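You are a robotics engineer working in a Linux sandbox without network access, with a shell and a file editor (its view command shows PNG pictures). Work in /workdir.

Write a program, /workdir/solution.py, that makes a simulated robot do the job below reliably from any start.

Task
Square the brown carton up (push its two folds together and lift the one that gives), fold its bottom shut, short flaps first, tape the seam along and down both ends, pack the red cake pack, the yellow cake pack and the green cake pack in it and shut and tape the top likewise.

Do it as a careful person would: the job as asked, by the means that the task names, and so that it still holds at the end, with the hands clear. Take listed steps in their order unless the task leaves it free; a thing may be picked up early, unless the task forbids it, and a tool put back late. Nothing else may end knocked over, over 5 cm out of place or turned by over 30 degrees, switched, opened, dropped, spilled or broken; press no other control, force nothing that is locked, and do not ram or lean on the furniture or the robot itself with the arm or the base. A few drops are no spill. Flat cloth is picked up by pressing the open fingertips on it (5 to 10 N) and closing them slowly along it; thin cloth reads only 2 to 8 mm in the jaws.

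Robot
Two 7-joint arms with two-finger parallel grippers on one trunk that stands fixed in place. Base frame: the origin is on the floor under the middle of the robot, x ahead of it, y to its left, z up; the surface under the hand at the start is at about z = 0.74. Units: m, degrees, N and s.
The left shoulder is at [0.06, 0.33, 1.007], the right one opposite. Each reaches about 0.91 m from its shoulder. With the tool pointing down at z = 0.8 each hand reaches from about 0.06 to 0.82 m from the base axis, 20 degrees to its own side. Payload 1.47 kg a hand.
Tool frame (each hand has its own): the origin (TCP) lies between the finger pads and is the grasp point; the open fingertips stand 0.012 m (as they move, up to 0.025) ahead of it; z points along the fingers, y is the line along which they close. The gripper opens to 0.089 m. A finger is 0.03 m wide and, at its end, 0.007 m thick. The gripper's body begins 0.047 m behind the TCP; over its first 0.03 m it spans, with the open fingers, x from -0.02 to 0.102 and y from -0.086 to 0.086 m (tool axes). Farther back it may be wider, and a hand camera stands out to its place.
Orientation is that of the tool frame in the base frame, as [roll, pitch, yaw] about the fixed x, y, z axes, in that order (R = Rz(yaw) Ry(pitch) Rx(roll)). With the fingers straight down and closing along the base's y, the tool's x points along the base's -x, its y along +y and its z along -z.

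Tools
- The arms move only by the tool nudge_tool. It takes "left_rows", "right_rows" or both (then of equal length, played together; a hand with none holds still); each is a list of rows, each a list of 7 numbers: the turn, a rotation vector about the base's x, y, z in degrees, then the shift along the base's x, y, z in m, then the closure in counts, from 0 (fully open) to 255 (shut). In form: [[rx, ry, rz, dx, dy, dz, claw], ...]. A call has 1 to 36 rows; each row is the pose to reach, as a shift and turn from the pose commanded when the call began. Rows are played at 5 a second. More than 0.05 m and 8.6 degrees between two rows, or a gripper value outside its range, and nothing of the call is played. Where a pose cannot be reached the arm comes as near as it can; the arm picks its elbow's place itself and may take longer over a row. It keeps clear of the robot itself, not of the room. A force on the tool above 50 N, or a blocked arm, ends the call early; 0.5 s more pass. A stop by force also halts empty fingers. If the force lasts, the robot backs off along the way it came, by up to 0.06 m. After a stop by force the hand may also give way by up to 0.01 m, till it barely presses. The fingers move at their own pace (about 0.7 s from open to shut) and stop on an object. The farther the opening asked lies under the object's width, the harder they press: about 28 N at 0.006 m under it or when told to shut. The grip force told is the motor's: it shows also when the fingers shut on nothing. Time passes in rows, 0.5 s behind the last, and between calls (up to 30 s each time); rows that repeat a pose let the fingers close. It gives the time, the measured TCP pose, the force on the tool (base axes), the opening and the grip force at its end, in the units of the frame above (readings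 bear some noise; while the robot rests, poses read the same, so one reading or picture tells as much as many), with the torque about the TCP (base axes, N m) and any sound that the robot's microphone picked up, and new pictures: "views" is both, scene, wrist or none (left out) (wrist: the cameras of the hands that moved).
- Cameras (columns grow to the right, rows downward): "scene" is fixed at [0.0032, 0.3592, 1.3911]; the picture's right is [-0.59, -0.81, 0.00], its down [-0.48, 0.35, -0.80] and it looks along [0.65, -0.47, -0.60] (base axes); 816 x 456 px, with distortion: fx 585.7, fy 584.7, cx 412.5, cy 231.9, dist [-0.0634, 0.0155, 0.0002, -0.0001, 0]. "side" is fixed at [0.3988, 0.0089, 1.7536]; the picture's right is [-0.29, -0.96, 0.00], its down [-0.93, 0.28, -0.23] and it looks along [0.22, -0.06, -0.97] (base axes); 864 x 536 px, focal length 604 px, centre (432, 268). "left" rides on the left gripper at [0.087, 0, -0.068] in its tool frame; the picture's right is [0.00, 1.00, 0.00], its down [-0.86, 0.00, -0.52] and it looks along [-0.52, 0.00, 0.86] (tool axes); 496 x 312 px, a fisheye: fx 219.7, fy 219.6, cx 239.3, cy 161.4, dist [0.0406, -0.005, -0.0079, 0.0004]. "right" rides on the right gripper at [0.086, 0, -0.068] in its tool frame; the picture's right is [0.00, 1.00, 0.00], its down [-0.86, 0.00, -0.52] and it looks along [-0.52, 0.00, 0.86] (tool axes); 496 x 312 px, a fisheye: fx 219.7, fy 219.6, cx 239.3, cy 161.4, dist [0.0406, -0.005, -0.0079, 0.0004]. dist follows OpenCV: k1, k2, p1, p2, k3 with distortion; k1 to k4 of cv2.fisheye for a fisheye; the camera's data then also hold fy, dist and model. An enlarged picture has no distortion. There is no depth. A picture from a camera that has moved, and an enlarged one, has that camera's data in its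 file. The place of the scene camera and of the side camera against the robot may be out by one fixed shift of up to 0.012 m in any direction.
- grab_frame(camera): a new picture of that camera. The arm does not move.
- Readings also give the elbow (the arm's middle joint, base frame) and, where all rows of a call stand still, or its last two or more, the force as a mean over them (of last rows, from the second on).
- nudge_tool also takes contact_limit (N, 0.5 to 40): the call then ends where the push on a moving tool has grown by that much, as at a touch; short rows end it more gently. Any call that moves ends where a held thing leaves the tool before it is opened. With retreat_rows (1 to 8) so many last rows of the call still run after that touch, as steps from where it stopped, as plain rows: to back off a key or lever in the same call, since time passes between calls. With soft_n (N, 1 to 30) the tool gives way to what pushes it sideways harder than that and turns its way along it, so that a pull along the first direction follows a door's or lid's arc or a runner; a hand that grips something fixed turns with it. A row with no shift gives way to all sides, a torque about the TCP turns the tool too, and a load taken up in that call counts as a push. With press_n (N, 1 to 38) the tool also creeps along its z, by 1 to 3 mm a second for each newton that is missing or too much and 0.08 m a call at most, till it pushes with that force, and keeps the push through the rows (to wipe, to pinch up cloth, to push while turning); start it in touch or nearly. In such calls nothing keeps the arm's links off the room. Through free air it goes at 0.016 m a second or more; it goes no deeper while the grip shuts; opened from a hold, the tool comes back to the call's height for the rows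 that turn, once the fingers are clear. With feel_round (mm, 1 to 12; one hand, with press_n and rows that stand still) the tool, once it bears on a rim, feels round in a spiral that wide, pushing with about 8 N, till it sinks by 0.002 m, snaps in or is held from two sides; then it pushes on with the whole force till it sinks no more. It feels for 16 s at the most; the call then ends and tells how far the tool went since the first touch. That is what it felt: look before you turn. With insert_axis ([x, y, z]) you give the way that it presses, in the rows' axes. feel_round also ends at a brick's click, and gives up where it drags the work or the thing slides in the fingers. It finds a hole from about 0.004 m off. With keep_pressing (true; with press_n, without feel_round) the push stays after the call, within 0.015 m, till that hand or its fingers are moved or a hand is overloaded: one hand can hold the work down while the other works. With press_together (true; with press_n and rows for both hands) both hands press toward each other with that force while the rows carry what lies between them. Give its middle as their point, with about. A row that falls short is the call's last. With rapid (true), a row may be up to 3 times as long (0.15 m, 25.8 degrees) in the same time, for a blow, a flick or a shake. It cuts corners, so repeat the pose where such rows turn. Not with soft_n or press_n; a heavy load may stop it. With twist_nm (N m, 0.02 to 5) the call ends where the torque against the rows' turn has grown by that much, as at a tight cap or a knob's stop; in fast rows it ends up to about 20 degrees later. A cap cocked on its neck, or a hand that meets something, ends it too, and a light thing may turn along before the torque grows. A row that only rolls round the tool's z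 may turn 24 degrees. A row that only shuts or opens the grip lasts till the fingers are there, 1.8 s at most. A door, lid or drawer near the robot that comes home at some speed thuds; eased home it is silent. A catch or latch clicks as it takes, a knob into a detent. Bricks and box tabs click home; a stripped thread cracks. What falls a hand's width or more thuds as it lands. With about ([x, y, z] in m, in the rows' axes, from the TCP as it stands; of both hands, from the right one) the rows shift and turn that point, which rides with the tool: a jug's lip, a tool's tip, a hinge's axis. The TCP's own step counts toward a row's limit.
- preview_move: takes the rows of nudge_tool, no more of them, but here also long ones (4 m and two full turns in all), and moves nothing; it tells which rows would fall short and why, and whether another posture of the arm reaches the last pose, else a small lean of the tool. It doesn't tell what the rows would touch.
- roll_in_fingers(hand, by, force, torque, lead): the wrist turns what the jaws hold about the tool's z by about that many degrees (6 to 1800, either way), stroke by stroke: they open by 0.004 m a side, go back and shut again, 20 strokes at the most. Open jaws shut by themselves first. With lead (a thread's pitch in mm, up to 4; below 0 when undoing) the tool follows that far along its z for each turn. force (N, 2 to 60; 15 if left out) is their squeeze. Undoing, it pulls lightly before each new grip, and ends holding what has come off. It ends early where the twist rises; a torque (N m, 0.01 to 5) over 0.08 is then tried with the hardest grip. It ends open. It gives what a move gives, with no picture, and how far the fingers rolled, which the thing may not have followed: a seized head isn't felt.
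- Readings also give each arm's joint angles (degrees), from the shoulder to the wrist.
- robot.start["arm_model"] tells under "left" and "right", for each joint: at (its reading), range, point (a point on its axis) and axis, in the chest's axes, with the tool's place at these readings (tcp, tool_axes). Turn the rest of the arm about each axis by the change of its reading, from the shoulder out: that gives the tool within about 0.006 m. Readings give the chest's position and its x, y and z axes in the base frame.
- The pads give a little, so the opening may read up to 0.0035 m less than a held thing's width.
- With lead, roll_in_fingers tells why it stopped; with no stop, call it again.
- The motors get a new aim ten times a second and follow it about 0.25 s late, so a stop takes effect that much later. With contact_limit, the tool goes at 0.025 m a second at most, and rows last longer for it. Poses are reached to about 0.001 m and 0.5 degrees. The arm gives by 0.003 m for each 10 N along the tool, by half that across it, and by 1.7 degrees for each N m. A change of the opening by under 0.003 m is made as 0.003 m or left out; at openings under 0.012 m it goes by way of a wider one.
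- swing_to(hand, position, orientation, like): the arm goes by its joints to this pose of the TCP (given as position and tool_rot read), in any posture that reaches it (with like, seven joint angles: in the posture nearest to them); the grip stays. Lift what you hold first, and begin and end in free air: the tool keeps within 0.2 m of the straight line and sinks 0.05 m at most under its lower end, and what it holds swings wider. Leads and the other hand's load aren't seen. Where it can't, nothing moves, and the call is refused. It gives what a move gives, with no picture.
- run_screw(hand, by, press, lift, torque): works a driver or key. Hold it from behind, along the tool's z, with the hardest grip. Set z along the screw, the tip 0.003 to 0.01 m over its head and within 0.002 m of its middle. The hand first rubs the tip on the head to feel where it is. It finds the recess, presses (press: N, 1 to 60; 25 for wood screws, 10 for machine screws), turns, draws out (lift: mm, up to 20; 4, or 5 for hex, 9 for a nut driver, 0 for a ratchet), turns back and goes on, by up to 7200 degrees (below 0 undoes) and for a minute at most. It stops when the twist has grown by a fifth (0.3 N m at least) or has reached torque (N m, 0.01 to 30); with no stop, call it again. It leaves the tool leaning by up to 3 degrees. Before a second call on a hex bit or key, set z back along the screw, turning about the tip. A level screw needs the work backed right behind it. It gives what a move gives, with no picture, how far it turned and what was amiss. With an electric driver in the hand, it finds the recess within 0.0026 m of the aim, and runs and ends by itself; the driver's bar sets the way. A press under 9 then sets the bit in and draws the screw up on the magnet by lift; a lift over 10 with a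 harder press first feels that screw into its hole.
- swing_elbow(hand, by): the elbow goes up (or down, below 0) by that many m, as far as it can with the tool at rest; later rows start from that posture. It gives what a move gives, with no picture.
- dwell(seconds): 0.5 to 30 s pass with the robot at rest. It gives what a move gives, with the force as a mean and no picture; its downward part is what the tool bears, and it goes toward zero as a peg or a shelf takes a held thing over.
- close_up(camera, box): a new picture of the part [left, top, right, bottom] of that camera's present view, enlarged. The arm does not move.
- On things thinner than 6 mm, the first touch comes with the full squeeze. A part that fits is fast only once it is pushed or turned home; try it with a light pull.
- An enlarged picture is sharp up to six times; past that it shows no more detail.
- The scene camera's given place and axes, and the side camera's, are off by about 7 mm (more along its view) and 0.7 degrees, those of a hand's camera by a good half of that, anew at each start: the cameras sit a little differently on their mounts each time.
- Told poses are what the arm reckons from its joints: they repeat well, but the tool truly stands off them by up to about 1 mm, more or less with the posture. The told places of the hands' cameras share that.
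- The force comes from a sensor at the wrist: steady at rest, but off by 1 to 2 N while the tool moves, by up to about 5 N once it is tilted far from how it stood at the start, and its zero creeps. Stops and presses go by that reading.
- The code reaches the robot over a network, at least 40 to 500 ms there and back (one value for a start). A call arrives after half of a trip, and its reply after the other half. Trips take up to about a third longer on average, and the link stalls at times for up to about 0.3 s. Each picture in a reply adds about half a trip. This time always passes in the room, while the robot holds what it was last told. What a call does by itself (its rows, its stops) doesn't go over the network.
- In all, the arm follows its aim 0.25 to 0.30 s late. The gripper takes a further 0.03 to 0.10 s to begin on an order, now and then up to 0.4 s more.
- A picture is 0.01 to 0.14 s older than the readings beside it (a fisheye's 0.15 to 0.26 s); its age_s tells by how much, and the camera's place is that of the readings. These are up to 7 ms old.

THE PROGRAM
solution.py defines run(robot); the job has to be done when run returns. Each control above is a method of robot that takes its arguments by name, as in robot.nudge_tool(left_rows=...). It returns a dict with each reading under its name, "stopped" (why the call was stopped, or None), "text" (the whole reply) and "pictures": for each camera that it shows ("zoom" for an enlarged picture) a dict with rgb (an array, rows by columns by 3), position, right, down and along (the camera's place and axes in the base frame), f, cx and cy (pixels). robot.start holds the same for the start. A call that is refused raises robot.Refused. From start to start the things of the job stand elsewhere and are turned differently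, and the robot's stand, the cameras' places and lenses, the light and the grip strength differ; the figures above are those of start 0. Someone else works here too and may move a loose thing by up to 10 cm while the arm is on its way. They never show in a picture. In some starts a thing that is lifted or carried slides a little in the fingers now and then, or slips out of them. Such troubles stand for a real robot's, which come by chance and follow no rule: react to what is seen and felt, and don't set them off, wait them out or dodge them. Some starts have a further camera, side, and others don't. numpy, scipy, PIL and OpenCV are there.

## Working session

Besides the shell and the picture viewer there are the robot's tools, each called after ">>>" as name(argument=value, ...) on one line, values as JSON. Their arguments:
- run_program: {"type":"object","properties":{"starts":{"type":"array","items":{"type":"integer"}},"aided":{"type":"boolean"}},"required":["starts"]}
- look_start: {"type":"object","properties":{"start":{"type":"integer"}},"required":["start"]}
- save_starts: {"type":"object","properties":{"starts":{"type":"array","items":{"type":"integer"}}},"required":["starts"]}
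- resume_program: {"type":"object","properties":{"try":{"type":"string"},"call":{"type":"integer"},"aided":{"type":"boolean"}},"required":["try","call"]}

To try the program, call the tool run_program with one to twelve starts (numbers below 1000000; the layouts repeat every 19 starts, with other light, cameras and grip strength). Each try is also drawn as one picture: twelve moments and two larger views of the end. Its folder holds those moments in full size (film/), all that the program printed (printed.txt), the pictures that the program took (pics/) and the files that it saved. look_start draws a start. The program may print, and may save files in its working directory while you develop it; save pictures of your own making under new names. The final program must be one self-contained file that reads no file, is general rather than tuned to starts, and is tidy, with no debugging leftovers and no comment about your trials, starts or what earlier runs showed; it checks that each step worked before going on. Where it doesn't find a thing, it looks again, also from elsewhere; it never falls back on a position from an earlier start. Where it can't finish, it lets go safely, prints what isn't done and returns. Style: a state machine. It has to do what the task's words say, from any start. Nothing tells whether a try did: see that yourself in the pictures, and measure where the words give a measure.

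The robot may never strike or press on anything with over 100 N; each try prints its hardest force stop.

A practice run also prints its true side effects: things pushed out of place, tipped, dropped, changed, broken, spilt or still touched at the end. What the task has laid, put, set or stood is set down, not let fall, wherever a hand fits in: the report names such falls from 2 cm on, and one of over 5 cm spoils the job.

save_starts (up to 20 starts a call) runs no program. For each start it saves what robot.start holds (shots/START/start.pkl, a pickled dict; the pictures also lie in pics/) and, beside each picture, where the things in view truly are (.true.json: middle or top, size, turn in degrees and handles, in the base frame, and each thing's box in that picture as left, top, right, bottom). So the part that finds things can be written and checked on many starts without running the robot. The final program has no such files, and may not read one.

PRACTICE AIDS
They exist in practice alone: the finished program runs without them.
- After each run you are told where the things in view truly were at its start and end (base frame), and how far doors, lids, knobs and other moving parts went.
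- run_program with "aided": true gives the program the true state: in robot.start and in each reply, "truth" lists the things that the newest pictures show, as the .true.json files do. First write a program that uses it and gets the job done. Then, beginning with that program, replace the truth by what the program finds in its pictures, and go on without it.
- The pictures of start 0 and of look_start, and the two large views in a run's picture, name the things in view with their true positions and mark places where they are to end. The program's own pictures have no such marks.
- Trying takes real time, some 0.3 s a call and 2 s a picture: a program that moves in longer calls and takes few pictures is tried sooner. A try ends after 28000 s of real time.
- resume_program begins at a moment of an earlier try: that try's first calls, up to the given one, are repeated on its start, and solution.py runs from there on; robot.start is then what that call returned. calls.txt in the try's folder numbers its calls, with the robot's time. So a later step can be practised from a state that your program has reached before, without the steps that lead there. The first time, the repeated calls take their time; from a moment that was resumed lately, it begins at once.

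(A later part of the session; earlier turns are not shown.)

>>> run_program(starts=[93,200,201,202,204,205,208,210,212,214,216,217], aided=true)

```text
start 93: the program ran to its end; ended at 1099 s after 664 calls; force stops 0; side effects: order gun is still touched; picture: runs/067_start93/film.png
truly, at the start (base frame, m): brown carton middle [0.381, -0.052, 0.742], turned -71.0 degrees; red cake pack middle [0.34, 0.148, 0.759], turned -81.0 degrees; brown carton inside top [0.344, -0.065, 0.823], turned -71.0 degrees; yellow cake pack middle [0.519, 0.142, 0.759], turned 78.0 degrees; green cake pack middle [0.642, 0.214, 0.759], turned -120.0 degrees; brown carton back top flap middle [0.515, -0.175, 0.751], turned to 0.0 degrees (shut 90.0, open 0.0); brown carton front top flap middle [0.463, -0.024, 0.742], turned to 0.0 degrees (shut 90.0, open 0.0); brown carton left top flap middle [0.451, -0.001, 0.748], turned to 0.0 degrees (shut 90.0, open 0.0); brown carton back wall middle [0.434, -0.203, 0.751], turned to 178.0 degrees (shut 90.0, open 0.0); brown carton left wall middle [0.373, -0.028, 0.748], turned to 2.0 degrees (shut 90.0, open 0.0); brown carton right top flap middle [0.52, -0.2, 0.745], turned to -0.0 degrees (shut 90.0, open 0.0); brown carton right wall middle [0.442, -0.227, 0.745], turned to 2.0 degrees (shut 90.0, open 0.0); brown carton back bottom flap middle [0.352, -0.231, 0.751], turned to 0.0 degrees (shut 90.0, open 0.0); brown carton left bottom flap middle [0.295, -0.055, 0.748], turned to 0.0 degrees (shut 90.0, open 0.0); brown carton front bottom flap middle [0.3, -0.08, 0.742], turned to 0.0 degrees (shut 90.0, open 0.0); brown carton right bottom flap middle [0.364, -0.254, 0.745], turned to -0.0 degrees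 (shut 90.0, open 0.0)
truly, at the end (base frame, m): brown carton middle [0.425, -0.158, 0.866], turned -72.0 degrees; red cake pack middle [0.34, 0.148, 0.759], turned -81.0 degrees; brown carton inside top [0.502, -0.132, 0.906], turned -72.0 degrees; yellow cake pack middle [0.519, 0.142, 0.759], turned 78.0 degrees; green cake pack middle [0.642, 0.214, 0.759], turned -120.0 degrees; blue tape gun middle [0.506, -0.064, 1.092], turned -89.0 degrees; brown carton left bottom flap middle [0.482, -0.069, 0.908], turned to 90.0 degrees (shut 90.0, open 0.0); brown carton back bottom flap middle [0.542, -0.119, 0.912], turned to 90.3 degrees (shut 90.0, open 0.0); brown carton front bottom flap middle [0.463, -0.145, 0.912], turned to 90.3 degrees (shut 90.0, open 0.0); brown carton left wall middle [0.469, -0.031, 0.866], turned to 89.9 degrees (shut 90.0, open 0.0); brown carton back wall middle [0.58, -0.106, 0.866], turned to 90.1 degrees (shut 90.0, open 0.0); brown carton right bottom flap middle [0.523, -0.195, 0.908], turned to 90.0 degrees (shut 90.0, open 0.0); brown carton left top flap middle [0.469, -0.031, 0.784], turned to 0.0 degrees (shut 90.0, open 0.0); brown carton right wall middle [0.536, -0.234, 0.866], turned to 89.9 degrees (shut 90.0, open 0.0); brown carton back top flap middle [0.579, -0.107, 0.78], turned to 1.9 degrees (shut 90.0, open 0.0); brown carton front top flap middle [0.425, -0.158, 0.78], turned to -0.2 degrees (shut 90.0, open 0.0)
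truly, parts that move: brown carton back top flap turns from 90 (shut) to 0 (open) degrees: 0 at the start, 0 to 2.7 on the way, 1.9 at the end; brown carton front top flap turns from 90 (shut) to 0 (open) degrees: 0 at the start, -0.5 to 9.1 on the way, -0.2 at the end; brown carton left top flap turns from 90 (shut) to 0 (open) degrees: 0 at the start, 0 to 0 on the way, 0 at the end; brown carton back wall turns from 90 (shut) to 0 (open) degrees: 178 at the start, 45 to 178 on the way, 90.1 at the end; brown carton left wall turns from 90 (shut) to 0 (open) degrees: 2 at the start, 2 to 135 on the way, 89.9 at the end; brown carton right top flap turns from 90 (shut) to 0 (open) degrees: -0 at the start, -0 to 1.3 on the way, 1.3 at the end; brown carton right wall turns from 90 (shut) to 0 (open) degrees: 2 at the start, 2 to 135 on the way, 89.9 at the end; brown carton back bottom flap turns from 90 (shut) to 0 (open) degrees: 0 at the start, 0 to 90.3 on the way, 90.3 at the end

start 200: the program ran to its end; ended at 2048 s after 1188 calls; force stops 0; side effects: none; picture: runs/067_start200/film.png
truly, at the start (base frame, m): brown carton middle [0.495, -0.132, 0.742], turned -22.0 degrees; red cake pack middle [0.407, 0.19, 0.759], turned 179.0 degrees; brown carton inside top [0.48, -0.169, 0.823], turned -22.0 degrees; yellow cake pack middle [0.399, 0.062, 0.759], turned -86.0 degrees; green cake pack middle [0.648, 0.099, 0.759], turned 130.0 degrees; brown carton left bottom flap middle [0.441, -0.199, 0.748], turned to 0.0 degrees (shut 90.0, open 0.0); brown carton front bottom flap middle [0.463, -0.212, 0.742], turned to 0.0 degrees (shut 90.0, open 0.0); brown carton left wall middle [0.472, -0.123, 0.748], turned to 2.0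 degrees (shut 90.0, open 0.0); brown carton left top flap middle [0.503, -0.047, 0.748], turned to 0.0 degrees (shut 90.0, open 0.0); brown carton front top flap middle [0.528, -0.052, 0.742], turned to 0.0 degrees (shut 90.0, open 0.0); brown carton back bottom flap middle [0.611, -0.273, 0.751], turned to 0.0 degrees (shut 90.0, open 0.0); brown carton back wall middle [0.643, -0.193, 0.751], turned to 178.0 degrees (shut 90.0, open 0.0); brown carton right bottom flap middle [0.635, -0.279, 0.745], turned to -0.0 degrees (shut 90.0, open 0.0); brown carton back top flap middle [0.676, -0.113, 0.751], turned to 0.0 degrees (shut 90.0, open 0.0); blue tape gun middle [0.59, -0.49, 0.769], turned 10.0 degrees
truly, at the end (base frame, m): brown carton middle [0.456, -0.272, 0.866], turned -105.0 degrees; red cake pack middle [0.399, 0.24, 0.759], turned -136.0 degrees; brown carton inside top [0.535, -0.293, 0.906], turned -105.0 degrees; yellow cake pack middle [0.379, 0.079, 0.759], turned -90.0 degrees; green cake pack middle [0.652, 0.104, 0.759], turned 137.0 degrees; blue tape gun middle [0.433, -0.097, 0.767], turned 169.0 degrees; brown carton front bottom flap middle [0.495, -0.283, 0.912], turned to 90.2 degrees (shut 90.0, open 0.0); brown carton left bottom flap middle [0.551, -0.23, 0.908], turned to 90.0 degrees (shut 90.0, open 0.0); brown carton left wall middle [0.562, -0.191, 0.866], turned to 89.0 degrees (shut 90.0, open 0.0); brown carton front top flap middle [0.456, -0.272, 0.78], turned to 0.7 degrees (shut 90.0, open 0.0); brown carton left top flap middle [0.561, -0.192, 0.784], turned to 1.3 degrees (shut 90.0, open 0.0); brown carton back bottom flap middle [0.574, -0.306, 0.912], turned to 90.3 degrees (shut 90.0, open 0.0); brown carton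 right bottom flap middle [0.518, -0.358, 0.908], turned to 90.0 degrees (shut 90.0, open 0.0); brown carton right wall middle [0.508, -0.398, 0.866], turned to 89.0 degrees (shut 90.0, open 0.0); brown carton back wall middle [0.613, -0.316, 0.866], turned to 91.0 degrees (shut 90.0, open 0.0); brown carton right top flap middle [0.508, -0.397, 0.784], turned to 1.4 degrees (shut 90.0, open 0.0)
truly, parts that move: brown carton left bottom flap turns from 90 (shut) to 0 (open) degrees: 0 at the start, 0 to 125.1 on the way, 90 at the end; brown carton front bottom flap turns from 90 (shut) to 0 (open) degrees: 0 at the start, 0 to 90.3 on the way, 90.2 at the end; brown carton left wall turns from 90 (shut) to 0 (open) degrees: 2 at the start, 2 to 135 on the way, 89 at the end; brown carton left top flap turns from 90 (shut) to 0 (open) degrees: 0 at the start, 0 to 1.3 on the way, 1.3 at the end; brown carton front top flap turns from 90 (shut) to 0 (open) degrees: 0 at the start, -1.5 to 10.1 on the way, 0.7 at the end; brown carton back bottom flap turns from 90 (shut) to 0 (open) degrees: 0 at the start, 0 to 90.3 on the way, 90.3 at the end; brown carton back wall turns from 90 (shut) to 0 (open) degrees: 178 at the start, 45 to 178 on the way, 91 at the end; brown carton right bottom flap turns from 90 (shut) to 0 (open) degrees: -0 at the start, -0 to 119.5 on the way, 90 at the end

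start 201: the program ran to its end; ended at 844 s after 498 calls; force stops 0; side effects: none; picture: runs/067_start201/film.png
truly, at the start (base frame, m): brown carton middle [0.516, -0.253, 0.742], turned -75.0 degrees; red cake pack middle [0.475, 0.22, 0.759], turned -20.0 degrees; brown carton inside top [0.478, -0.263, 0.823], turned -75.0 degrees; yellow cake pack middle [0.634, -0.013, 0.759], turned -73.0 degrees; green cake pack middle [0.425, -0.033, 0.759], turned -165.0 degrees; brown carton left bottom flap middle [0.43, -0.249, 0.748], turned to 0.0 degrees (shut 90.0, open 0.0); brown carton front bottom flap middle [0.433, -0.274, 0.742], turned to 0.0 degrees (shut 90.0, open 0.0); brown carton left wall middle [0.51, -0.228, 0.748], turned to 2.0 degrees (shut 90.0, open 0.0); brown carton left top flap middle [0.59, -0.208, 0.748], turned to 0.0 degrees (shut 90.0, open 0.0); brown carton front top flap middle [0.6, -0.231, 0.742], turned to 0.0 degrees (shut 90.0, open 0.0); brown carton back bottom flap middle [0.473, -0.429, 0.751], turned to 0.0 degrees (shut 90.0, open 0.0); brown carton back wall middle [0.556, -0.407, 0.751], turned to 178.0 degrees (shut 90.0, open 0.0); brown carton right bottom flap middle [0.483, -0.452, 0.745], turned to -0.0 degrees (shut 90.0, open 0.0); brown carton right wall middle [0.563, -0.432, 0.745], turned to 2.0 degrees (shut 90.0, open 0.0); brown carton back top flap middle [0.64, -0.386, 0.751], turned to 0.0 degrees (shut 90.0, open 0.0)
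truly, at the end (base frame, m): brown carton middle [0.43, -0.18, 0.866], turned -64.0 degrees; red cake pack middle [0.475, 0.22, 0.759], turned -20.0 degrees; brown carton inside top [0.503, -0.145, 0.906], turned -64.0 degrees; yellow cake pack middle [0.662, 0.203, 0.759], turned -72.0 degrees; green cake pack middle [0.43, 0.028, 0.759], turned -152.0 degrees; blue tape gun middle [0.511, -0.184, 0.955], turned 107.0 degrees; brown carton front bottom flap middle [0.466, -0.163, 0.912], turned to 90.4 degrees (shut 90.0, open 0.0); brown carton right bottom flap middle [0.534, -0.206, 0.908], turned to 90.6 degrees (shut 90.0, open 0.0); brown carton back bottom flap middle [0.542, -0.131, 0.912], turned to 90.3 degrees (shut 90.0, open 0.0); brown carton left bottom flap middle [0.475, -0.087, 0.908], turned to 90.3 degrees (shut 90.0, open 0.0); brown carton right wall middle [0.551, -0.243, 0.866], turned to 88.4 degrees (shut 90.0, open 0.0); brown carton left wall middle [0.458, -0.05, 0.866], turned to 88.4 degrees (shut 90.0, open 0.0); brown carton back wall middle [0.579, -0.113, 0.866], turned to 91.6 degrees (shut 90.0, open 0.0)
truly, parts that move: brown carton left bottom flap turns from 90 (shut) to 0 (open) degrees: 0 at the start, 0 to 123.4 on the way, 90.3 at the end; brown carton front bottom flap turns from 90 (shut) to 0 (open) degrees: 0 at the start, 0 to 90.4 on the way, 90.4 at the end; brown carton left wall turns from 90 (shut) to 0 (open) degrees: 2 at the start, 2 to 134.1 on the way, 88.4 at the end; brown carton left top flap turns from 90 (shut) to 0 (open) degrees: 0 at the start, 0 to 0 on the way, 0 at the end; brown carton front top flap turns from 90 (shut) to 0 (open) degrees: 0 at the start, -0.1 to 7.9 on the way, 0.6 at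 the end; brown carton back bottom flap turns from 90 (shut) to 0 (open) degrees: 0 at the start, 0 to 90.3 on the way, 90.3 at the end; brown carton back wall turns from 90 (shut) to 0 (open) degrees: 178 at the start, 45.9 to 178 on the way, 91.6 at the end; brown carton right bottom flap turns from 90 (shut) to 0 (open) degrees: -0 at the start, -0 to 122.2 on the way, 90.6 at the end

start 202: the program ran to its end; ended at 1437 s after 743 calls; force stops 0; side effects: none; picture: runs/067_start202/film.png
truly, at the start (base frame, m): brown carton middle [0.52, -0.17, 0.742], turned -90.0 degrees; red cake pack middle [0.412, 0.166, 0.759], turned 98.0 degrees; brown carton inside top [0.48, -0.17, 0.823], turned -90.0 degrees; yellow cake pack middle [0.525, 0.075, 0.759], turned -93.0 degrees; green cake pack middle [0.682, 0.142, 0.759], turned -30.0 degrees; brown carton left bottom flap middle [0.438, -0.145, 0.748], turned to 0.0 degrees (shut 90.0, open 0.0); brown carton front bottom flap middle [0.434, -0.17, 0.742], turned to 0.0 degrees (shut 90.0, open 0.0); brown carton left wall middle [0.52, -0.145, 0.748], turned to 2.0 degrees (shut 90.0, open 0.0); brown carton back bottom flap middle [0.434, -0.33, 0.751], turned to 0.0 degrees (shut 90.0, open 0.0); brown carton left top flap middle [0.602, -0.145, 0.748], turned to 0.0 degrees (shut 90.0, open 0.0); brown carton back wall middle [0.52, -0.33, 0.751], turned to 178.0 degrees (shut 90.0, open 0.0); brown carton front top flap middle [0.606, -0.17, 0.742], turned to 0.0 degrees (shut 90.0, open 0.0); brown carton right bottom flap middle [0.437, -0.355, 0.745], turned to -0.0 degrees (shut 90.0, open 0.0); brown carton right wall middle [0.52, -0.355, 0.745], turned to 2.0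 degrees (shut 90.0, open 0.0); brown carton back top flap middle [0.606, -0.33, 0.751], turned to 0.0 degrees (shut 90.0, open 0.0); brown carton right top flap middle [0.602, -0.355, 0.745], turned to -0.0 degrees (shut 90.0, open 0.0)
truly, at the end (base frame, m): brown carton middle [0.308, -0.147, 0.866], turned -111.0 degrees; red cake pack middle [0.412, 0.166, 0.759], turned 98.0 degrees; brown carton inside top [0.385, -0.176, 0.906], turned -111.0 degrees; yellow cake pack middle [0.518, 0.141, 0.759], turned -93.0 degrees; green cake pack middle [0.674, 0.147, 0.759], turned -33.0 degrees; blue tape gun middle [0.592, -0.607, 0.769], turned -12.0 degrees; brown carton right wall middle [0.345, -0.278, 0.866], turned to 88.2 degrees (shut 90.0, open 0.0); brown carton right bottom flap middle [0.361, -0.241, 0.908], turned to 90.0 degrees (shut 90.0, open 0.0)
truly, parts that move: brown carton left bottom flap turns from 90 (shut) to 0 (open) degrees: 0 at the start, 0 to 122.5 on the way, 90 at the end; brown carton front bottom flap turns from 90 (shut) to 0 (open) degrees: 0 at the start, 0 to 90.3 on the way, 90.2 at the end; brown carton left wall turns from 90 (shut) to 0 (open) degrees: 2 at the start, 2 to 135 on the way, 88.2 at the end; brown carton back bottom flap turns from 90 (shut) to 0 (open) degrees: 0 at the start, 0 to 90.3 on the way, 90.2 at the end; brown carton left top flap turns from 90 (shut) to 0 (open) degrees: 0 at the start, 0 to 0 on the way, 0 at the end; brown carton back wall turns from 90 (shut) to 0 (open) degrees: 178 at the start, 45 to 178 on the way, 91.8 at the end; brown carton front top flap turns from 90 (shut) to 0 (open) degrees: 0 at the start, -0.4 to 5.5 on the way, 1.4 at the end; brown carton right bottom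 flap turns from 90 (shut) to 0 (open) degrees: -0 at the start, -0 to 121.2 on the way, 90 at the end

start 204: the program ran to its end; ended at 2051 s after 1083 calls; force stops 0; side effects: order gun is still touched; picture: runs/067_start204/film.png
truly, at the start (base frame, m): brown carton middle [0.646, -0.049, 0.742], turned -98.0 degrees; red cake pack middle [0.542, 0.239, 0.759], turned -134.0 degrees; brown carton inside top [0.606, -0.043, 0.823], turned -98.0 degrees; yellow cake pack middle [0.683, 0.209, 0.759], turned -100.0 degrees; green cake pack middle [0.882, 0.217, 0.759], turned -105.0 degrees; brown carton front bottom flap middle [0.56, -0.037, 0.742], turned to 0.0 degrees (shut 90.0, open 0.0); brown carton back bottom flap middle [0.538, -0.195, 0.751], turned to 0.0 degrees (shut 90.0, open 0.0); brown carton left bottom flap middle [0.567, -0.013, 0.748], turned to 0.0 degrees (shut 90.0, open 0.0); brown carton left wall middle [0.649, -0.024, 0.748], turned to 2.0 degrees (shut 90.0, open 0.0); brown carton back wall middle [0.623, -0.207, 0.751], turned to 178.0 degrees (shut 90.0, open 0.0); brown carton left top flap middle [0.731, -0.036, 0.748], turned to 0.0 degrees (shut 90.0, open 0.0); brown carton front top flap middle [0.731, -0.061, 0.742], turned to 0.0 degrees (shut 90.0, open 0.0); brown carton back top flap middle [0.708, -0.219, 0.751], turned to 0.0 degrees (shut 90.0, open 0.0)
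truly, at the end (base frame, m): brown carton middle [0.498, -0.127, 0.866], turned -72.0 degrees; red cake pack middle [0.542, 0.239, 0.759], turned -134.0 degrees; brown carton inside top [0.576, -0.102, 0.906], turned -72.0 degrees; yellow cake pack middle [0.683, 0.209, 0.759], turned -100.0 degrees; green cake pack middle [0.882, 0.217, 0.759], turned -105.0 degrees; blue tape gun middle [0.576, 0.025, 1.116], turned -77.0 degrees; brown carton left bottom flap middle [0.555, -0.041, 0.908], turned to 90.0 degrees (shut 90.0, open 0.0); brown carton left wall middle [0.544, -0.002, 0.866], turned to 88.2 degrees (shut 90.0, open 0.0); brown carton back bottom flap middle [0.617, -0.093, 0.912], turned to 90.3 degrees (shut 90.0, open 0.0); brown carton front bottom flap middle [0.537, -0.115, 0.912], turned to 90.3 degrees (shut 90.0, open 0.0); brown carton back wall middle [0.655, -0.081, 0.866], turned to 91.8 degrees (shut 90.0, open 0.0); brown carton right bottom flap middle [0.598, -0.167, 0.908], turned to 90.0 degrees (shut 90.0, open 0.0); brown carton left top flap middle [0.544, -0.002, 0.784], turned to 0.0 degrees (shut 90.0, open 0.0); brown carton right wall middle [0.61, -0.205, 0.866], turned to 88.2 degrees (shut 90.0, open 0.0); brown carton back top flap middle [0.654, -0.081, 0.78], turned to 1.7 degrees (shut 90.0, open 0.0); brown carton front top flap middle [0.499, -0.127, 0.78], turned to 1.0 degrees (shut 90.0, open 0.0)
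truly, parts that move: brown carton front bottom flap turns from 90 (shut) to 0 (open) degrees: 0 at the start, 0 to 90.3 on the way, 90.3 at the end; brown carton back bottom flap turns from 90 (shut) to 0 (open) degrees: 0 at the start, 0 to 90.3 on the way, 90.3 at the end; brown carton left bottom flap turns from 90 (shut) to 0 (open) degrees: 0 at the start, 0 to 120.7 on the way, 90 at the end; brown carton left wall turns from 90 (shut) to 0 (open) degrees: 2 at the start, 2 to 135 on the way, 88.2 at the end; brown carton back wall turns from 90 (shut) to 0 (open) degrees: 178 at the start, 45 to 178 on the way, 91.8 at the end; brown carton left top flap turns from 90 (shut) to 0 (open) degrees: 0 at the start, 0 to 0 on the way, 0 at the end; brown carton front top flap turns from 90 (shut) to 0 (open) degrees: 0 at the start, -0.4 to 6.3 on the way, 1 at the end; brown carton back top flap turns from 90 (shut) to 0 (open) degrees: 0 at the start, 0 to 3.1 on the way, 1.7 at the end

start 205: the program ran to its end; ended at 1253 s after 638 calls; force stops 0; side effects: none; picture: runs/067_start205/film.png
truly, at the start (base frame, m): brown carton middle [0.52, -0.198, 0.742], turned -94.0 degrees; red cake pack middle [0.495, -0.014, 0.759], turned -176.0 degrees; brown carton inside top [0.481, -0.195, 0.823], turned -94.0 degrees; yellow cake pack middle [0.548, 0.11, 0.759], turned 83.0 degrees; green cake pack middle [0.773, 0.119, 0.759], turned -114.0 degrees; brown carton back wall middle [0.508, -0.358, 0.751], turned to 178.0 degrees (shut 90.0, open 0.0); brown carton right wall middle [0.506, -0.383, 0.745], turned to 2.0 degrees (shut 90.0, open 0.0); brown carton back top flap middle [0.594, -0.364, 0.751], turned to 0.0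 degrees (shut 90.0, open 0.0); brown carton back bottom flap middle [0.422, -0.351, 0.751], turned to 0.0 degrees (shut 90.0, open 0.0); brown carton right top flap middle [0.589, -0.389, 0.745], turned to -0.0 degrees (shut 90.0, open 0.0); brown carton right bottom flap middle [0.424, -0.377, 0.745], turned to -0.0 degrees (shut 90.0, open 0.0); brown carton left wall middle [0.522, -0.173, 0.748], turned to 2.0 degrees (shut 90.0, open 0.0); brown carton front top flap middle [0.606, -0.205, 0.742], turned to 0.0 degrees (shut 90.0, open 0.0); brown carton front bottom flap middle [0.434, -0.192, 0.742], turned to 0.0 degrees (shut 90.0, open 0.0); brown carton left top flap middle [0.604, -0.179, 0.748], turned to 0.0 degrees (shut 90.0, open 0.0); brown carton left bottom flap middle [0.44, -0.167, 0.748], turned to 0.0 degrees (shut 90.0, open 0.0)
truly, at the end (base frame, m): brown carton middle [0.338, -0.258, 0.866], turned -42.0 degrees; red cake pack middle [0.483, 0.044, 0.759], turned -158.0 degrees; brown carton inside top [0.393, -0.198, 0.906], turned -42.0 degrees; yellow cake pack middle [0.526, 0.226, 0.759], turned 85.0 degrees; green cake pack middle [0.779, 0.117, 0.759], turned -115.0 degrees; blue tape gun middle [0.613, 0.104, 0.788], turned -153.0 degrees; brown carton right bottom flap middle [0.445, -0.243, 0.908], turned to 90.0 degrees (shut 90.0, open 0.0); brown carton right wall middle [0.474, -0.271, 0.866], turned to 88.1 degrees (shut 90.0, open 0.0); brown carton front bottom flap middle [0.365, -0.228, 0.912], turned to 90.3 degrees (shut 90.0, open 0.0); brown carton right top flap middle [0.474, -0.271, 0.784], turned to 0.0 degrees (shut 90.0, open 0.0); brown carton back bottom flap middle [0.424, -0.17, 0.912], turned to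 90.3 degrees (shut 90.0, open 0.0); brown carton back wall middle [0.451, -0.14, 0.866], turned to 91.9 degrees (shut 90.0, open 0.0); brown carton front top flap middle [0.339, -0.258, 0.78], turned to 1.3 degrees (shut 90.0, open 0.0); brown carton left bottom flap middle [0.345, -0.156, 0.908], turned to 90.0 degrees (shut 90.0, open 0.0); brown carton back top flap middle [0.452, -0.139, 0.78], turned to -1.5 degrees (shut 90.0, open 0.0); brown carton left wall middle [0.315, -0.128, 0.866], turned to 88.1 degrees (shut 90.0, open 0.0)
truly, parts that move: brown carton back wall turns from 90 (shut) to 0 (open) degrees: 178 at the start, 45 to 178 on the way, 91.9 at the end; brown carton right wall turns from 90 (shut) to 0 (open) degrees: 2 at the start, 2 to 135 on the way, 88.1 at the end; brown carton back top flap turns from 90 (shut) to 0 (open) degrees: 0 at the start, -1.5 to 3.6 on the way, -1.5 at the end; brown carton back bottom flap turns from 90 (shut) to 0 (open) degrees: 0 at the start, 0 to 90.3 on the way, 90.3 at the end; brown carton right top flap turns from 90 (shut) to 0 (open) degrees: -0 at the start, -0 to -0 on the way, 0 at the end; brown carton right bottom flap turns from 90 (shut) to 0 (open) degrees: -0 at the start, -0 to 122 on the way, 90 at the end; brown carton left wall turns from 90 (shut) to 0 (open) degrees: 2 at the start, 2 to 135 on the way, 88.1 at the end; brown carton front top flap turns from 90 (shut) to 0 (open) degrees: 0 at the start, -0.5 to 9.3 on the way, 1.3 at the end

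start 208: the program ran to its end; ended at 1323 s after 733 calls; force stops 0; side effects: order gun on the floor; picture: runs/067_start208/film.png
truly, at the start (base frame, m): brown carton middle [0.613, -0.194, 0.742], turned -73.0 degrees; red cake pack middle [0.548, 0.057, 0.759], turned 66.0 degrees; brown carton inside top [0.575, -0.206, 0.823], turned -73.0 degrees; yellow cake pack middle [0.725, 0.021, 0.759], turned 19.0 degrees; green cake pack middle [0.701, 0.201, 0.759], turned -115.0 degrees; brown carton left bottom flap middle [0.527, -0.195, 0.748], turned to 0.0 degrees (shut 90.0, open 0.0); brown carton front bottom flap middle [0.53, -0.22, 0.742], turned to 0.0 degrees (shut 90.0, open 0.0); brown carton left wall middle [0.605, -0.17, 0.748], turned to 2.0 degrees (shut 90.0, open 0.0); brown carton back bottom flap middle [0.578, -0.372, 0.751], turned to 0.0 degrees (shut 90.0, open 0.0); brown carton back wall middle [0.66, -0.347, 0.751], turned to 178.0 degrees (shut 90.0, open 0.0); brown carton left top flap middle [0.684, -0.146, 0.748], turned to 0.0 degrees (shut 90.0, open 0.0); brown carton front top flap middle [0.695, -0.168, 0.742], turned to 0.0 degrees (shut 90.0, open 0.0)
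truly, at the end (base frame, m): brown carton middle [0.531, -0.183, 0.866], turned -58.0 degrees; red cake pack middle [0.565, 0.259, 0.759], turned 67.0 degrees; brown carton inside top [0.601, -0.139, 0.906], turned -58.0 degrees; yellow cake pack middle [0.576, 0.137, 0.759], turned -3.0 degrees; green cake pack middle [0.701, 0.201, 0.759], turned -115.0 degrees; brown carton left bottom flap middle [0.565, -0.083, 0.908], turned to 90.0 degrees (shut 90.0, open 0.0); brown carton front bottom flap middle [0.566, -0.161, 0.912], turned to 90.3 degrees (shut 90.0, open 0.0); brown carton left wall middle [0.544, -0.049, 0.866], turned to 89.9 degrees (shut 90.0, open 0.0); brown carton back bottom flap middle [0.636, -0.117, 0.912], turned to 90.3 degrees (shut 90.0, open 0.0); brown carton right bottom flap middle [0.636, -0.195, 0.908], turned to 90.0 degrees (shut 90.0, open 0.0); brown carton back wall middle [0.67, -0.095, 0.866], turned to 90.1 degrees (shut 90.0, open 0.0); brown carton left top flap middle [0.544, -0.049, 0.784], turned to 1.0 degrees (shut 90.0, open 0.0); brown carton right wall middle [0.658, -0.229, 0.866], turned to 89.9 degrees (shut 90.0, open 0.0); brown carton front top flap middle [0.531, -0.183, 0.78], turned to -0.1 degrees (shut 90.0, open 0.0); brown carton back top flap middle [0.67, -0.096, 0.78], turned to 0.7 degrees (shut 90.0, open 0.0)
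truly, parts that move: brown carton left bottom flap turns from 90 (shut) to 0 (open) degrees: 0 at the start, 0 to 122.2 on the way, 90 at the end; brown carton front bottom flap turns from 90 (shut) to 0 (open) degrees: 0 at the start, 0 to 90.3 on the way, 90.3 at the end; brown carton left wall turns from 90 (shut) to 0 (open) degrees: 2 at the start, 2 to 135 on the way, 89.9 at the end; brown carton back bottom flap turns from 90 (shut) to 0 (open) degrees: 0 at the start, 0 to 90.3 on the way, 90.3 at the end; brown carton back wall turns from 90 (shut) to 0 (open) degrees: 178 at the start, 45 to 178 on the way, 90.1 at the end; brown carton left top flap turns from 90 (shut) to 0 (open) degrees: 0 at the start, 0 to 1.2 on the way, 1 at the end; brown carton front top flap turns from 90 (shut) to 0 (open) degrees: 0 at the start, -1 to 2.6 on the way, -0.1 at the end; brown carton back top flap turns from 90 (shut) to 0 (open) degrees: 0 at the start, 0 to 3.1 on the way, 0.7 at the end

start 210: the program ran to its end; ended at 1197 s after 697 calls; force stops 0; side effects: none; picture: runs/067_start210/film.png
truly, at the start (base frame, m): red cake pack middle [0.536, 0.259, 0.759], turned -130.0 degrees; brown carton inside top [0.492, -0.083, 0.823], turned -103.0 degrees; yellow cake pack middle [0.485, 0.116, 0.759], turned -160.0 degrees; green cake pack middle [0.713, 0.077, 0.759], turned -153.0 degrees; brown carton left bottom flap middle [0.456, -0.049, 0.748], turned to 0.0 degrees (shut 90.0, open 0.0); brown carton front bottom flap middle [0.446, -0.072, 0.742], turned to 0.0 degrees (shut 90.0, open 0.0); brown carton back bottom flap middle [0.41, -0.228, 0.751], turned to 0.0 degrees (shut 90.0, open 0.0); brown carton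 left wall middle [0.536, -0.068, 0.748], turned to 2.0 degrees (shut 90.0, open 0.0); brown carton back wall middle [0.494, -0.248, 0.751], turned to 178.0 degrees (shut 90.0, open 0.0); brown carton right bottom flap middle [0.408, -0.253, 0.745], turned to -0.0 degrees (shut 90.0, open 0.0); brown carton right wall middle [0.488, -0.272, 0.745], turned to 2.0 degrees (shut 90.0, open 0.0); brown carton left top flap middle [0.616, -0.087, 0.748], turned to 0.0 degrees (shut 90.0, open 0.0); brown carton front top flap middle [0.614, -0.112, 0.742], turned to 0.0 degrees (shut 90.0, open 0.0); brown carton back top flap middle [0.578, -0.267, 0.751], turned to 0.0 degrees (shut 90.0, open 0.0); brown carton right top flap middle [0.568, -0.291, 0.745], turned to -0.0 degrees (shut 90.0, open 0.0)
truly, at the end (base frame, m): brown carton middle [0.393, -0.158, 0.866], turned -84.0 degrees; red cake pack middle [0.536, 0.259, 0.759], turned -130.0 degrees; brown carton inside top [0.474, -0.149, 0.906], turned -84.0 degrees; yellow cake pack middle [0.485, 0.116, 0.759], turned -160.0 degrees; green cake pack middle [0.715, 0.083, 0.759], turned -155.0 degrees; brown carton back wall middle [0.555, -0.14, 0.866], turned to 90.2 degrees (shut 90.0, open 0.0); brown carton back bottom flap middle [0.515, -0.145, 0.912], turned to 90.3 degrees (shut 90.0, open 0.0); blue tape gun middle [0.669, -0.155, 0.789], turned 82.0 degrees; brown carton left bottom flap middle [0.467, -0.083, 0.908], turned to 90.0 degrees (shut 90.0, open 0.0); brown carton right bottom flap middle [0.481, -0.215, 0.908], turned to 90.0 degrees (shut 90.0, open 0.0); brown carton back top flap middle [0.555, -0.14, 0.78], turned to 0.7 degrees (shut 90.0, open 0.0); brown carton left wall middle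 [0.462, -0.043, 0.866], turned to 89.8 degrees (shut 90.0, open 0.0); brown carton front bottom flap middle [0.433, -0.153, 0.912], turned to 90.3 degrees (shut 90.0, open 0.0); brown carton right wall middle [0.486, -0.255, 0.866], turned to 89.8 degrees (shut 90.0, open 0.0); brown carton left top flap middle [0.462, -0.043, 0.784], turned to -0.0 degrees (shut 90.0, open 0.0); brown carton right top flap middle [0.486, -0.255, 0.784], turned to 0.0 degrees (shut 90.0, open 0.0)
truly, parts that move: brown carton left bottom flap turns from 90 (shut) to 0 (open) degrees: 0 at the start, 0 to 122.5 on the way, 90 at the end; brown carton front bottom flap turns from 90 (shut) to 0 (open) degrees: 0 at the start, 0 to 90.3 on the way, 90.3 at the end; brown carton back bottom flap turns from 90 (shut) to 0 (open) degrees: 0 at the start, 0 to 90.3 on the way, 90.3 at the end; brown carton left wall turns from 90 (shut) to 0 (open) degrees: 2 at the start, 2 to 135 on the way, 89.8 at the end; brown carton back wall turns from 90 (shut) to 0 (open) degrees: 178 at the start, 45 to 178 on the way, 90.2 at the end; brown carton right bottom flap turns from 90 (shut) to 0 (open) degrees: -0 at the start, -0 to 120.9 on the way, 90 at the end; brown carton right wall turns from 90 (shut) to 0 (open) degrees: 2 at the start, 2 to 135 on the way, 89.8 at the end; brown carton left top flap turns from 90 (shut) to 0 (open) degrees: 0 at the start, 0 to 0 on the way, -0 at the end

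start 212: the program ran to its end; ended at 594 s after 288 calls; force stops 0; side effects: order gun is still touched; picture: runs/067_start212/film.png
truly, at the start (base frame, m): brown carton middle [0.478, -0.176, 0.742], turned -103.0 degrees; red cake pack middle [0.702, -0.104, 0.759], turned -126.0 degrees; brown carton inside top [0.439, -0.167, 0.823], turned -103.0 degrees; yellow cake pack middle [0.441, 0.086, 0.759], turned -161.0 degrees; green cake pack middle [0.712, 0.081, 0.759], turned -76.0 degrees; brown carton back bottom flap middle [0.357, -0.311, 0.751], turned to 0.0 degrees (shut 90.0, open 0.0); brown carton back wall middle [0.441, -0.331, 0.751], turned to 178.0 degrees (shut 90.0, open 0.0); brown carton right bottom flap middle [0.355, -0.337, 0.745], turned to -0.0 degrees (shut 90.0, open 0.0); brown carton right wall middle [0.435, -0.356, 0.745], turned to 2.0 degrees (shut 90.0, open 0.0); brown carton front bottom flap middle [0.394, -0.156, 0.742], turned to 0.0 degrees (shut 90.0, open 0.0); brown carton left bottom flap middle [0.403, -0.132, 0.748], turned to 0.0 degrees (shut 90.0, open 0.0); brown carton back top flap middle [0.525, -0.351, 0.751], turned to 0.0 degrees (shut 90.0, open 0.0); brown carton left wall middle [0.483, -0.151, 0.748], turned to 2.0 degrees (shut 90.0, open 0.0); brown carton right top flap middle [0.515, -0.375, 0.745], turned to -0.0 degrees (shut 90.0, open 0.0); brown carton front top flap middle [0.562, -0.196, 0.742], turned to 0.0 degrees (shut 90.0, open 0.0); brown carton left top flap middle [0.564, -0.17, 0.748], turned to 0.0 degrees (shut 90.0, open 0.0)
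truly, at the end (base frame, m): brown carton middle [0.41, -0.177, 0.866], turned -62.0 degrees; red cake pack middle [0.67, -0.018, 0.759], turned -159.0 degrees; brown carton inside top [0.482, -0.139, 0.906], turned -62.0 degrees; yellow cake pack middle [0.441, 0.086, 0.759], turned -161.0 degrees; green cake pack middle [0.71, 0.1, 0.759], turned -75.0 degrees; blue tape gun middle [0.748, -0.499, 1.107], turned -49.0 degrees; brown carton front bottom flap middle [0.439, -0.162, 0.937], turned to 53.1 degrees (shut 90.0, open 0.0); brown carton left bottom flap middle [0.451, -0.084, 0.909], turned to 88.8 degrees (shut 90.0, open 0.0); brown carton back bottom flap middle [0.529, -0.121, 0.937], turned to 53.1 degrees (shut 90.0, open 0.0); brown carton left wall middle [0.434, -0.047, 0.866], turned to 87.6 degrees (shut 90.0, open 0.0); brown carton right bottom flap middle [0.516, -0.199, 0.909], turned to 88.8 degrees (shut 90.0, open 0.0); brown carton back wall middle [0.558, -0.106, 0.866], turned to 92.4 degrees (shut 90.0, open 0.0); brown carton right wall middle [0.534, -0.236, 0.866], turned to 87.6 degrees (shut 90.0, open 0.0); brown carton left top flap middle [0.434, -0.047, 0.784], turned to -0.0 degrees (shut 90.0, open 0.0); brown carton front top flap middle [0.411, -0.176, 0.78], turned to 1.7 degrees (shut 90.0, open 0.0); brown carton back top flap middle [0.557, -0.107, 0.78], turned to 1.6 degrees (shut 90.0, open 0.0)
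truly, parts that move: brown carton back bottom flap turns from 90 (shut) to 0 (open) degrees: 0 at the start, 0 to 90.3 on the way, 53.1 at the end; brown carton back wall turns from 90 (shut) to 0 (open) degrees: 178 at the start, 45 to 178 on the way, 92.4 at the end; brown carton right bottom flap turns from 90 (shut) to 0 (open) degrees: -0 at the start, -0 to 125.3 on the way, 88.8 at the end; brown carton right wall turns from 90 (shut) to 0 (open) degrees: 2 at the start, 2 to 135 on the way, 87.6 at the end; brown carton front bottom flap turns from 90 (shut) to 0 (open) degrees: 0 at the start, 0 to 90.3 on the way, 53.1 at the end; brown carton left bottom flap turns from 90 (shut) to 0 (open) degrees: 0 at the start, 0 to 117.3 on the way, 88.8 at the end; brown carton back top flap turns from 90 (shut) to 0 (open) degrees: 0 at the start, 0 to 3.1 on the way, 1.6 at the end; brown carton left wall turns from 90 (shut) to 0 (open) degrees: 2 at the start, 2 to 135 on the way, 87.6 at the end

start 214: the program ran to its end; ended at 1495 s after 848 calls; force stops 0; side effects: none; picture: runs/067_start214/film.png
truly, at the start (base frame, m): brown carton middle [0.473, -0.106, 0.742], turned -49.0 degrees; red cake pack middle [0.358, 0.261, 0.759], turned 76.0 degrees; brown carton inside top [0.443, -0.132, 0.823], turned -49.0 degrees; yellow cake pack middle [0.488, 0.196, 0.759], turned -111.0 degrees; green cake pack middle [0.647, 0.263, 0.759], turned 25.0 degrees; brown carton left bottom flap middle [0.394, -0.141, 0.748], turned to 0.0 degrees (shut 90.0, open 0.0); brown carton left wall middle [0.456, -0.087, 0.748], turned to 2.0 degrees (shut 90.0, open 0.0); brown carton front bottom flap middle [0.408, -0.162, 0.742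], turned to 0.0 degrees (shut 90.0, open 0.0); brown carton left top flap middle [0.518, -0.032, 0.748], turned to 0.0 degrees (shut 90.0, open 0.0); brown carton front top flap middle [0.538, -0.049, 0.742], turned to 0.0 degrees (shut 90.0, open 0.0); brown carton back bottom flap middle [0.513, -0.283, 0.751], turned to 0.0 degrees (shut 90.0, open 0.0); brown carton back wall middle [0.578, -0.226, 0.751], turned to 178.0 degrees (shut 90.0, open 0.0); brown carton right bottom flap middle [0.532, -0.299, 0.745], turned to -0.0 degrees (shut 90.0, open 0.0); brown carton back top flap middle [0.643, -0.169, 0.751], turned to 0.0 degrees (shut 90.0, open 0.0)
truly, at the end (base frame, m): brown carton middle [0.415, -0.131, 0.866], turned -65.0 degrees; red cake pack middle [0.358, 0.261, 0.759], turned 76.0 degrees; brown carton inside top [0.489, -0.096, 0.906], turned -65.0 degrees; yellow cake pack middle [0.488, 0.196, 0.759], turned -111.0 degrees; green cake pack middle [0.647, 0.263, 0.759], turned 25.0 degrees; brown carton left wall middle [0.444, -0.001, 0.866], turned to 88.8 degrees (shut 90.0, open 0.0); brown carton left bottom flap middle [0.461, -0.038, 0.908], turned to 90.0 degrees (shut 90.0, open 0.0); blue tape gun middle [0.472, -0.517, 0.769], turned 16.0 degrees; brown carton left top flap middle [0.444, -0.001, 0.784], turned to 0.0 degrees (shut 90.0, open 0.0)
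truly, parts that move: brown carton left bottom flap turns from 90 (shut) to 0 (open) degrees: 0 at the start, 0 to 123 on the way, 90 at the end; brown carton left wall turns from 90 (shut) to 0 (open) degrees: 2 at the start, 2 to 135 on the way, 88.8 at the end; brown carton front bottom flap turns from 90 (shut) to 0 (open) degrees: 0 at the start, 0 to 90.3 on the way, 90.3 at the end; brown carton left top flap turns from 90 (shut) to 0 (open) degrees: 0 at the start, 0 to 0 on the way, 0 at the end; brown carton front top flap turns from 90 (shut) to 0 (open) degrees: 0 at the start, -0.4 to 4.3 on the way, 0.6 at the end; brown carton back bottom flap turns from 90 (shut) to 0 (open) degrees: 0 at the start, 0 to 90.3 on the way, 90.3 at the end; brown carton back wall turns from 90 (shut) to 0 (open) degrees: 178 at the start, 45 to 178 on the way, 91.2 at the end; brown carton right bottom flap turns from 90 (shut) to 0 (open) degrees: -0 at the start, -0 to 120.5 on the way, 90 at the end

start 216: the program ran to its end; ended at 1163 s after 592 calls; force stops 0; side effects: order gun on the floor; picture: runs/067_start216/film.png
truly, at the start (base frame, m): brown carton middle [0.611, -0.088, 0.742], turned -104.0 degrees; red cake pack middle [0.493, 0.194, 0.759], turned -112.0 degrees; brown carton inside top [0.572, -0.078, 0.823], turned -104.0 degrees; yellow cake pack middle [0.662, 0.262, 0.759], turned 179.0 degrees; green cake pack middle [0.697, 0.181, 0.759], turned 174.0 degrees; brown carton back bottom flap middle [0.487, -0.221, 0.751], turned to 0.0 degrees (shut 90.0, open 0.0); brown carton right bottom flap middle [0.485, -0.247, 0.745], turned to -0.0 degrees (shut 90.0, open 0.0); brown carton front bottom flap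 middle [0.527, -0.066, 0.742], turned to 0.0 degrees (shut 90.0, open 0.0); brown carton left bottom flap middle [0.537, -0.043, 0.748], turned to 0.0 degrees (shut 90.0, open 0.0); brown carton back wall middle [0.571, -0.243, 0.751], turned to 178.0 degrees (shut 90.0, open 0.0); brown carton right wall middle [0.565, -0.267, 0.745], turned to 2.0 degrees (shut 90.0, open 0.0); brown carton left wall middle [0.617, -0.063, 0.748], turned to 2.0 degrees (shut 90.0, open 0.0)
truly, at the end (base frame, m): brown carton middle [0.451, -0.192, 0.866], turned -68.0 degrees; red cake pack middle [0.493, 0.194, 0.759], turned -112.0 degrees; brown carton inside top [0.527, -0.162, 0.906], turned -68.0 degrees; yellow cake pack middle [0.662, 0.262, 0.759], turned 179.0 degrees; green cake pack middle [0.697, 0.181, 0.759], turned 174.0 degrees; brown carton left bottom flap middle [0.503, -0.1, 0.908], turned to 90.4 degrees (shut 90.0, open 0.0); brown carton front bottom flap middle [0.489, -0.177, 0.912], turned to 90.4 degrees (shut 90.0, open 0.0); brown carton left wall middle [0.488, -0.063, 0.866], turned to 89.6 degrees (shut 90.0, open 0.0); brown carton back bottom flap middle [0.566, -0.147, 0.912], turned to 90.3 degrees (shut 90.0, open 0.0); brown carton right bottom flap middle [0.552, -0.223, 0.908], turned to 90.5 degrees (shut 90.0, open 0.0); brown carton back wall middle [0.604, -0.132, 0.866], turned to 90.4 degrees (shut 90.0, open 0.0); brown carton left top flap middle [0.488, -0.063, 0.784], turned to -0.0 degrees (shut 90.0, open 0.0); brown carton right wall middle [0.567, -0.261, 0.866], turned to 89.6 degrees (shut 90.0, open 0.0); brown carton front top flap middle [0.452, -0.192, 0.78], turned to 0.5 degrees (shut 90.0, open 0.0); brown carton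 back top flap middle [0.603, -0.132, 0.78], turned to 1.1 degrees (shut 90.0, open 0.0)
truly, parts that move: brown carton back bottom flap turns from 90 (shut) to 0 (open) degrees: 0 at the start, 0 to 90.3 on the way, 90.3 at the end; brown carton right bottom flap turns from 90 (shut) to 0 (open) degrees: -0 at the start, -0 to 119.8 on the way, 90.5 at the end; brown carton front bottom flap turns from 90 (shut) to 0 (open) degrees: 0 at the start, 0 to 90.4 on the way, 90.4 at the end; brown carton left bottom flap turns from 90 (shut) to 0 (open) degrees: 0 at the start, 0 to 124.3 on the way, 90.4 at the end; brown carton back wall turns from 90 (shut) to 0 (open) degrees: 178 at the start, 45 to 178 on the way, 90.4 at the end; brown carton right wall turns from 90 (shut) to 0 (open) degrees: 2 at the start, 2 to 135 on the way, 89.6 at the end; brown carton left wall turns from 90 (shut) to 0 (open) degrees: 2 at the start, 2 to 135 on the way, 89.6 at the end; brown carton back top flap turns from 90 (shut) to 0 (open) degrees: 0 at the start, 0 to 2.7 on the way, 1.1 at the end

start 217: the program ran to its end; ended at 1337 s after 640 calls; force stops 0; side effects: none; picture: runs/067_start217/film.png
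truly, at the start (base frame, m): brown carton middle [0.46, -0.169, 0.742], turned -76.0 degrees; red cake pack middle [0.443, 0.039, 0.759], turned -107.0 degrees; brown carton inside top [0.422, -0.178, 0.823], turned -76.0 degrees; yellow cake pack middle [0.556, 0.036, 0.759], turned -109.0 degrees; green cake pack middle [0.781, 0.057, 0.759], turned -73.0 degrees; brown carton left bottom flap middle [0.374, -0.164, 0.748], turned to 0.0 degrees (shut 90.0, open 0.0); brown carton front bottom flap middle [0.376, -0.189, 0.742], turned to 0.0 degrees (shut 90.0, open 0.0); brown carton left wall middle [0.454, -0.144, 0.748], turned to 2.0 degrees (shut 90.0, open 0.0); brown carton back bottom flap middle [0.414, -0.344, 0.751], turned to 0.0 degrees (shut 90.0, open 0.0); brown carton back wall middle [0.497, -0.324, 0.751], turned to 178.0 degrees (shut 90.0, open 0.0); brown carton left top flap middle [0.534, -0.125, 0.748], turned to 0.0 degrees (shut 90.0, open 0.0); brown carton front top flap middle [0.544, -0.149, 0.742], turned to 0.0 degrees (shut 90.0, open 0.0); brown carton back top flap middle [0.581, -0.304, 0.751], turned to 0.0 degrees (shut 90.0, open 0.0)
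truly, at the end (base frame, m): brown carton middle [0.425, -0.157, 0.866], turned -71.0 degrees; red cake pack middle [0.449, 0.199, 0.759], turned -106.0 degrees; brown carton inside top [0.502, -0.13, 0.906], turned -71.0 degrees; yellow cake pack middle [0.598, 0.194, 0.759], turned -111.0 degrees; green cake pack middle [0.781, 0.057, 0.759], turned -73.0 degrees; blue tape gun middle [0.68, -0.734, 0.769], turned 46.0 degrees; brown carton right wall middle [0.539, -0.233, 0.866], turned to 87.6 degrees (shut 90.0, open 0.0); brown carton right top flap middle [0.538, -0.234, 0.784], turned to -0.0 degrees (shut 90.0, open 0.0); brown carton left wall middle [0.467, -0.032, 0.866], turned to 87.6 degrees (shut 90.0, open 0.0); brown carton right bottom flap middle [0.526, -0.195, 0.908], turned to 90.0 degrees (shut 90.0, open 0.0); brown carton left bottom flap middle [0.479, -0.071, 0.908], turned to 90.0 degrees (shut 90.0, open 0.0)
truly, parts that move: brown carton left bottom flap turns from 90 (shut) to 0 (open) degrees: 0 at the start, 0 to 122.2 on the way, 90 at the end; brown carton front bottom flap turns from 90 (shut) to 0 (open) degrees: 0 at the start, 0 to 90.3 on the way, 90.3 at the end; brown carton left wall turns from 90 (shut) to 0 (open) degrees: 2 at the start, 2 to 135 on the way, 87.6 at the end; brown carton back bottom flap turns from 90 (shut) to 0 (open) degrees: 0 at the start, 0 to 90.3 on the way, 90.3 at the end; brown carton back wall turns from 90 (shut) to 0 (open) degrees: 178 at the start, 45 to 178 on the way, 92.4 at the end; brown carton left top flap turns from 90 (shut) to 0 (open) degrees: 0 at the start, 0 to 0 on the way, -0 at the end; brown carton front top flap turns from 90 (shut) to 0 (open) degrees: 0 at the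 start, -1.2 to 2.7 on the way, 0.5 at the end; brown carton back top flap turns from 90 (shut) to 0 (open) degrees: 0 at the start, 0 to 3.9 on the way, 2 at the end
```

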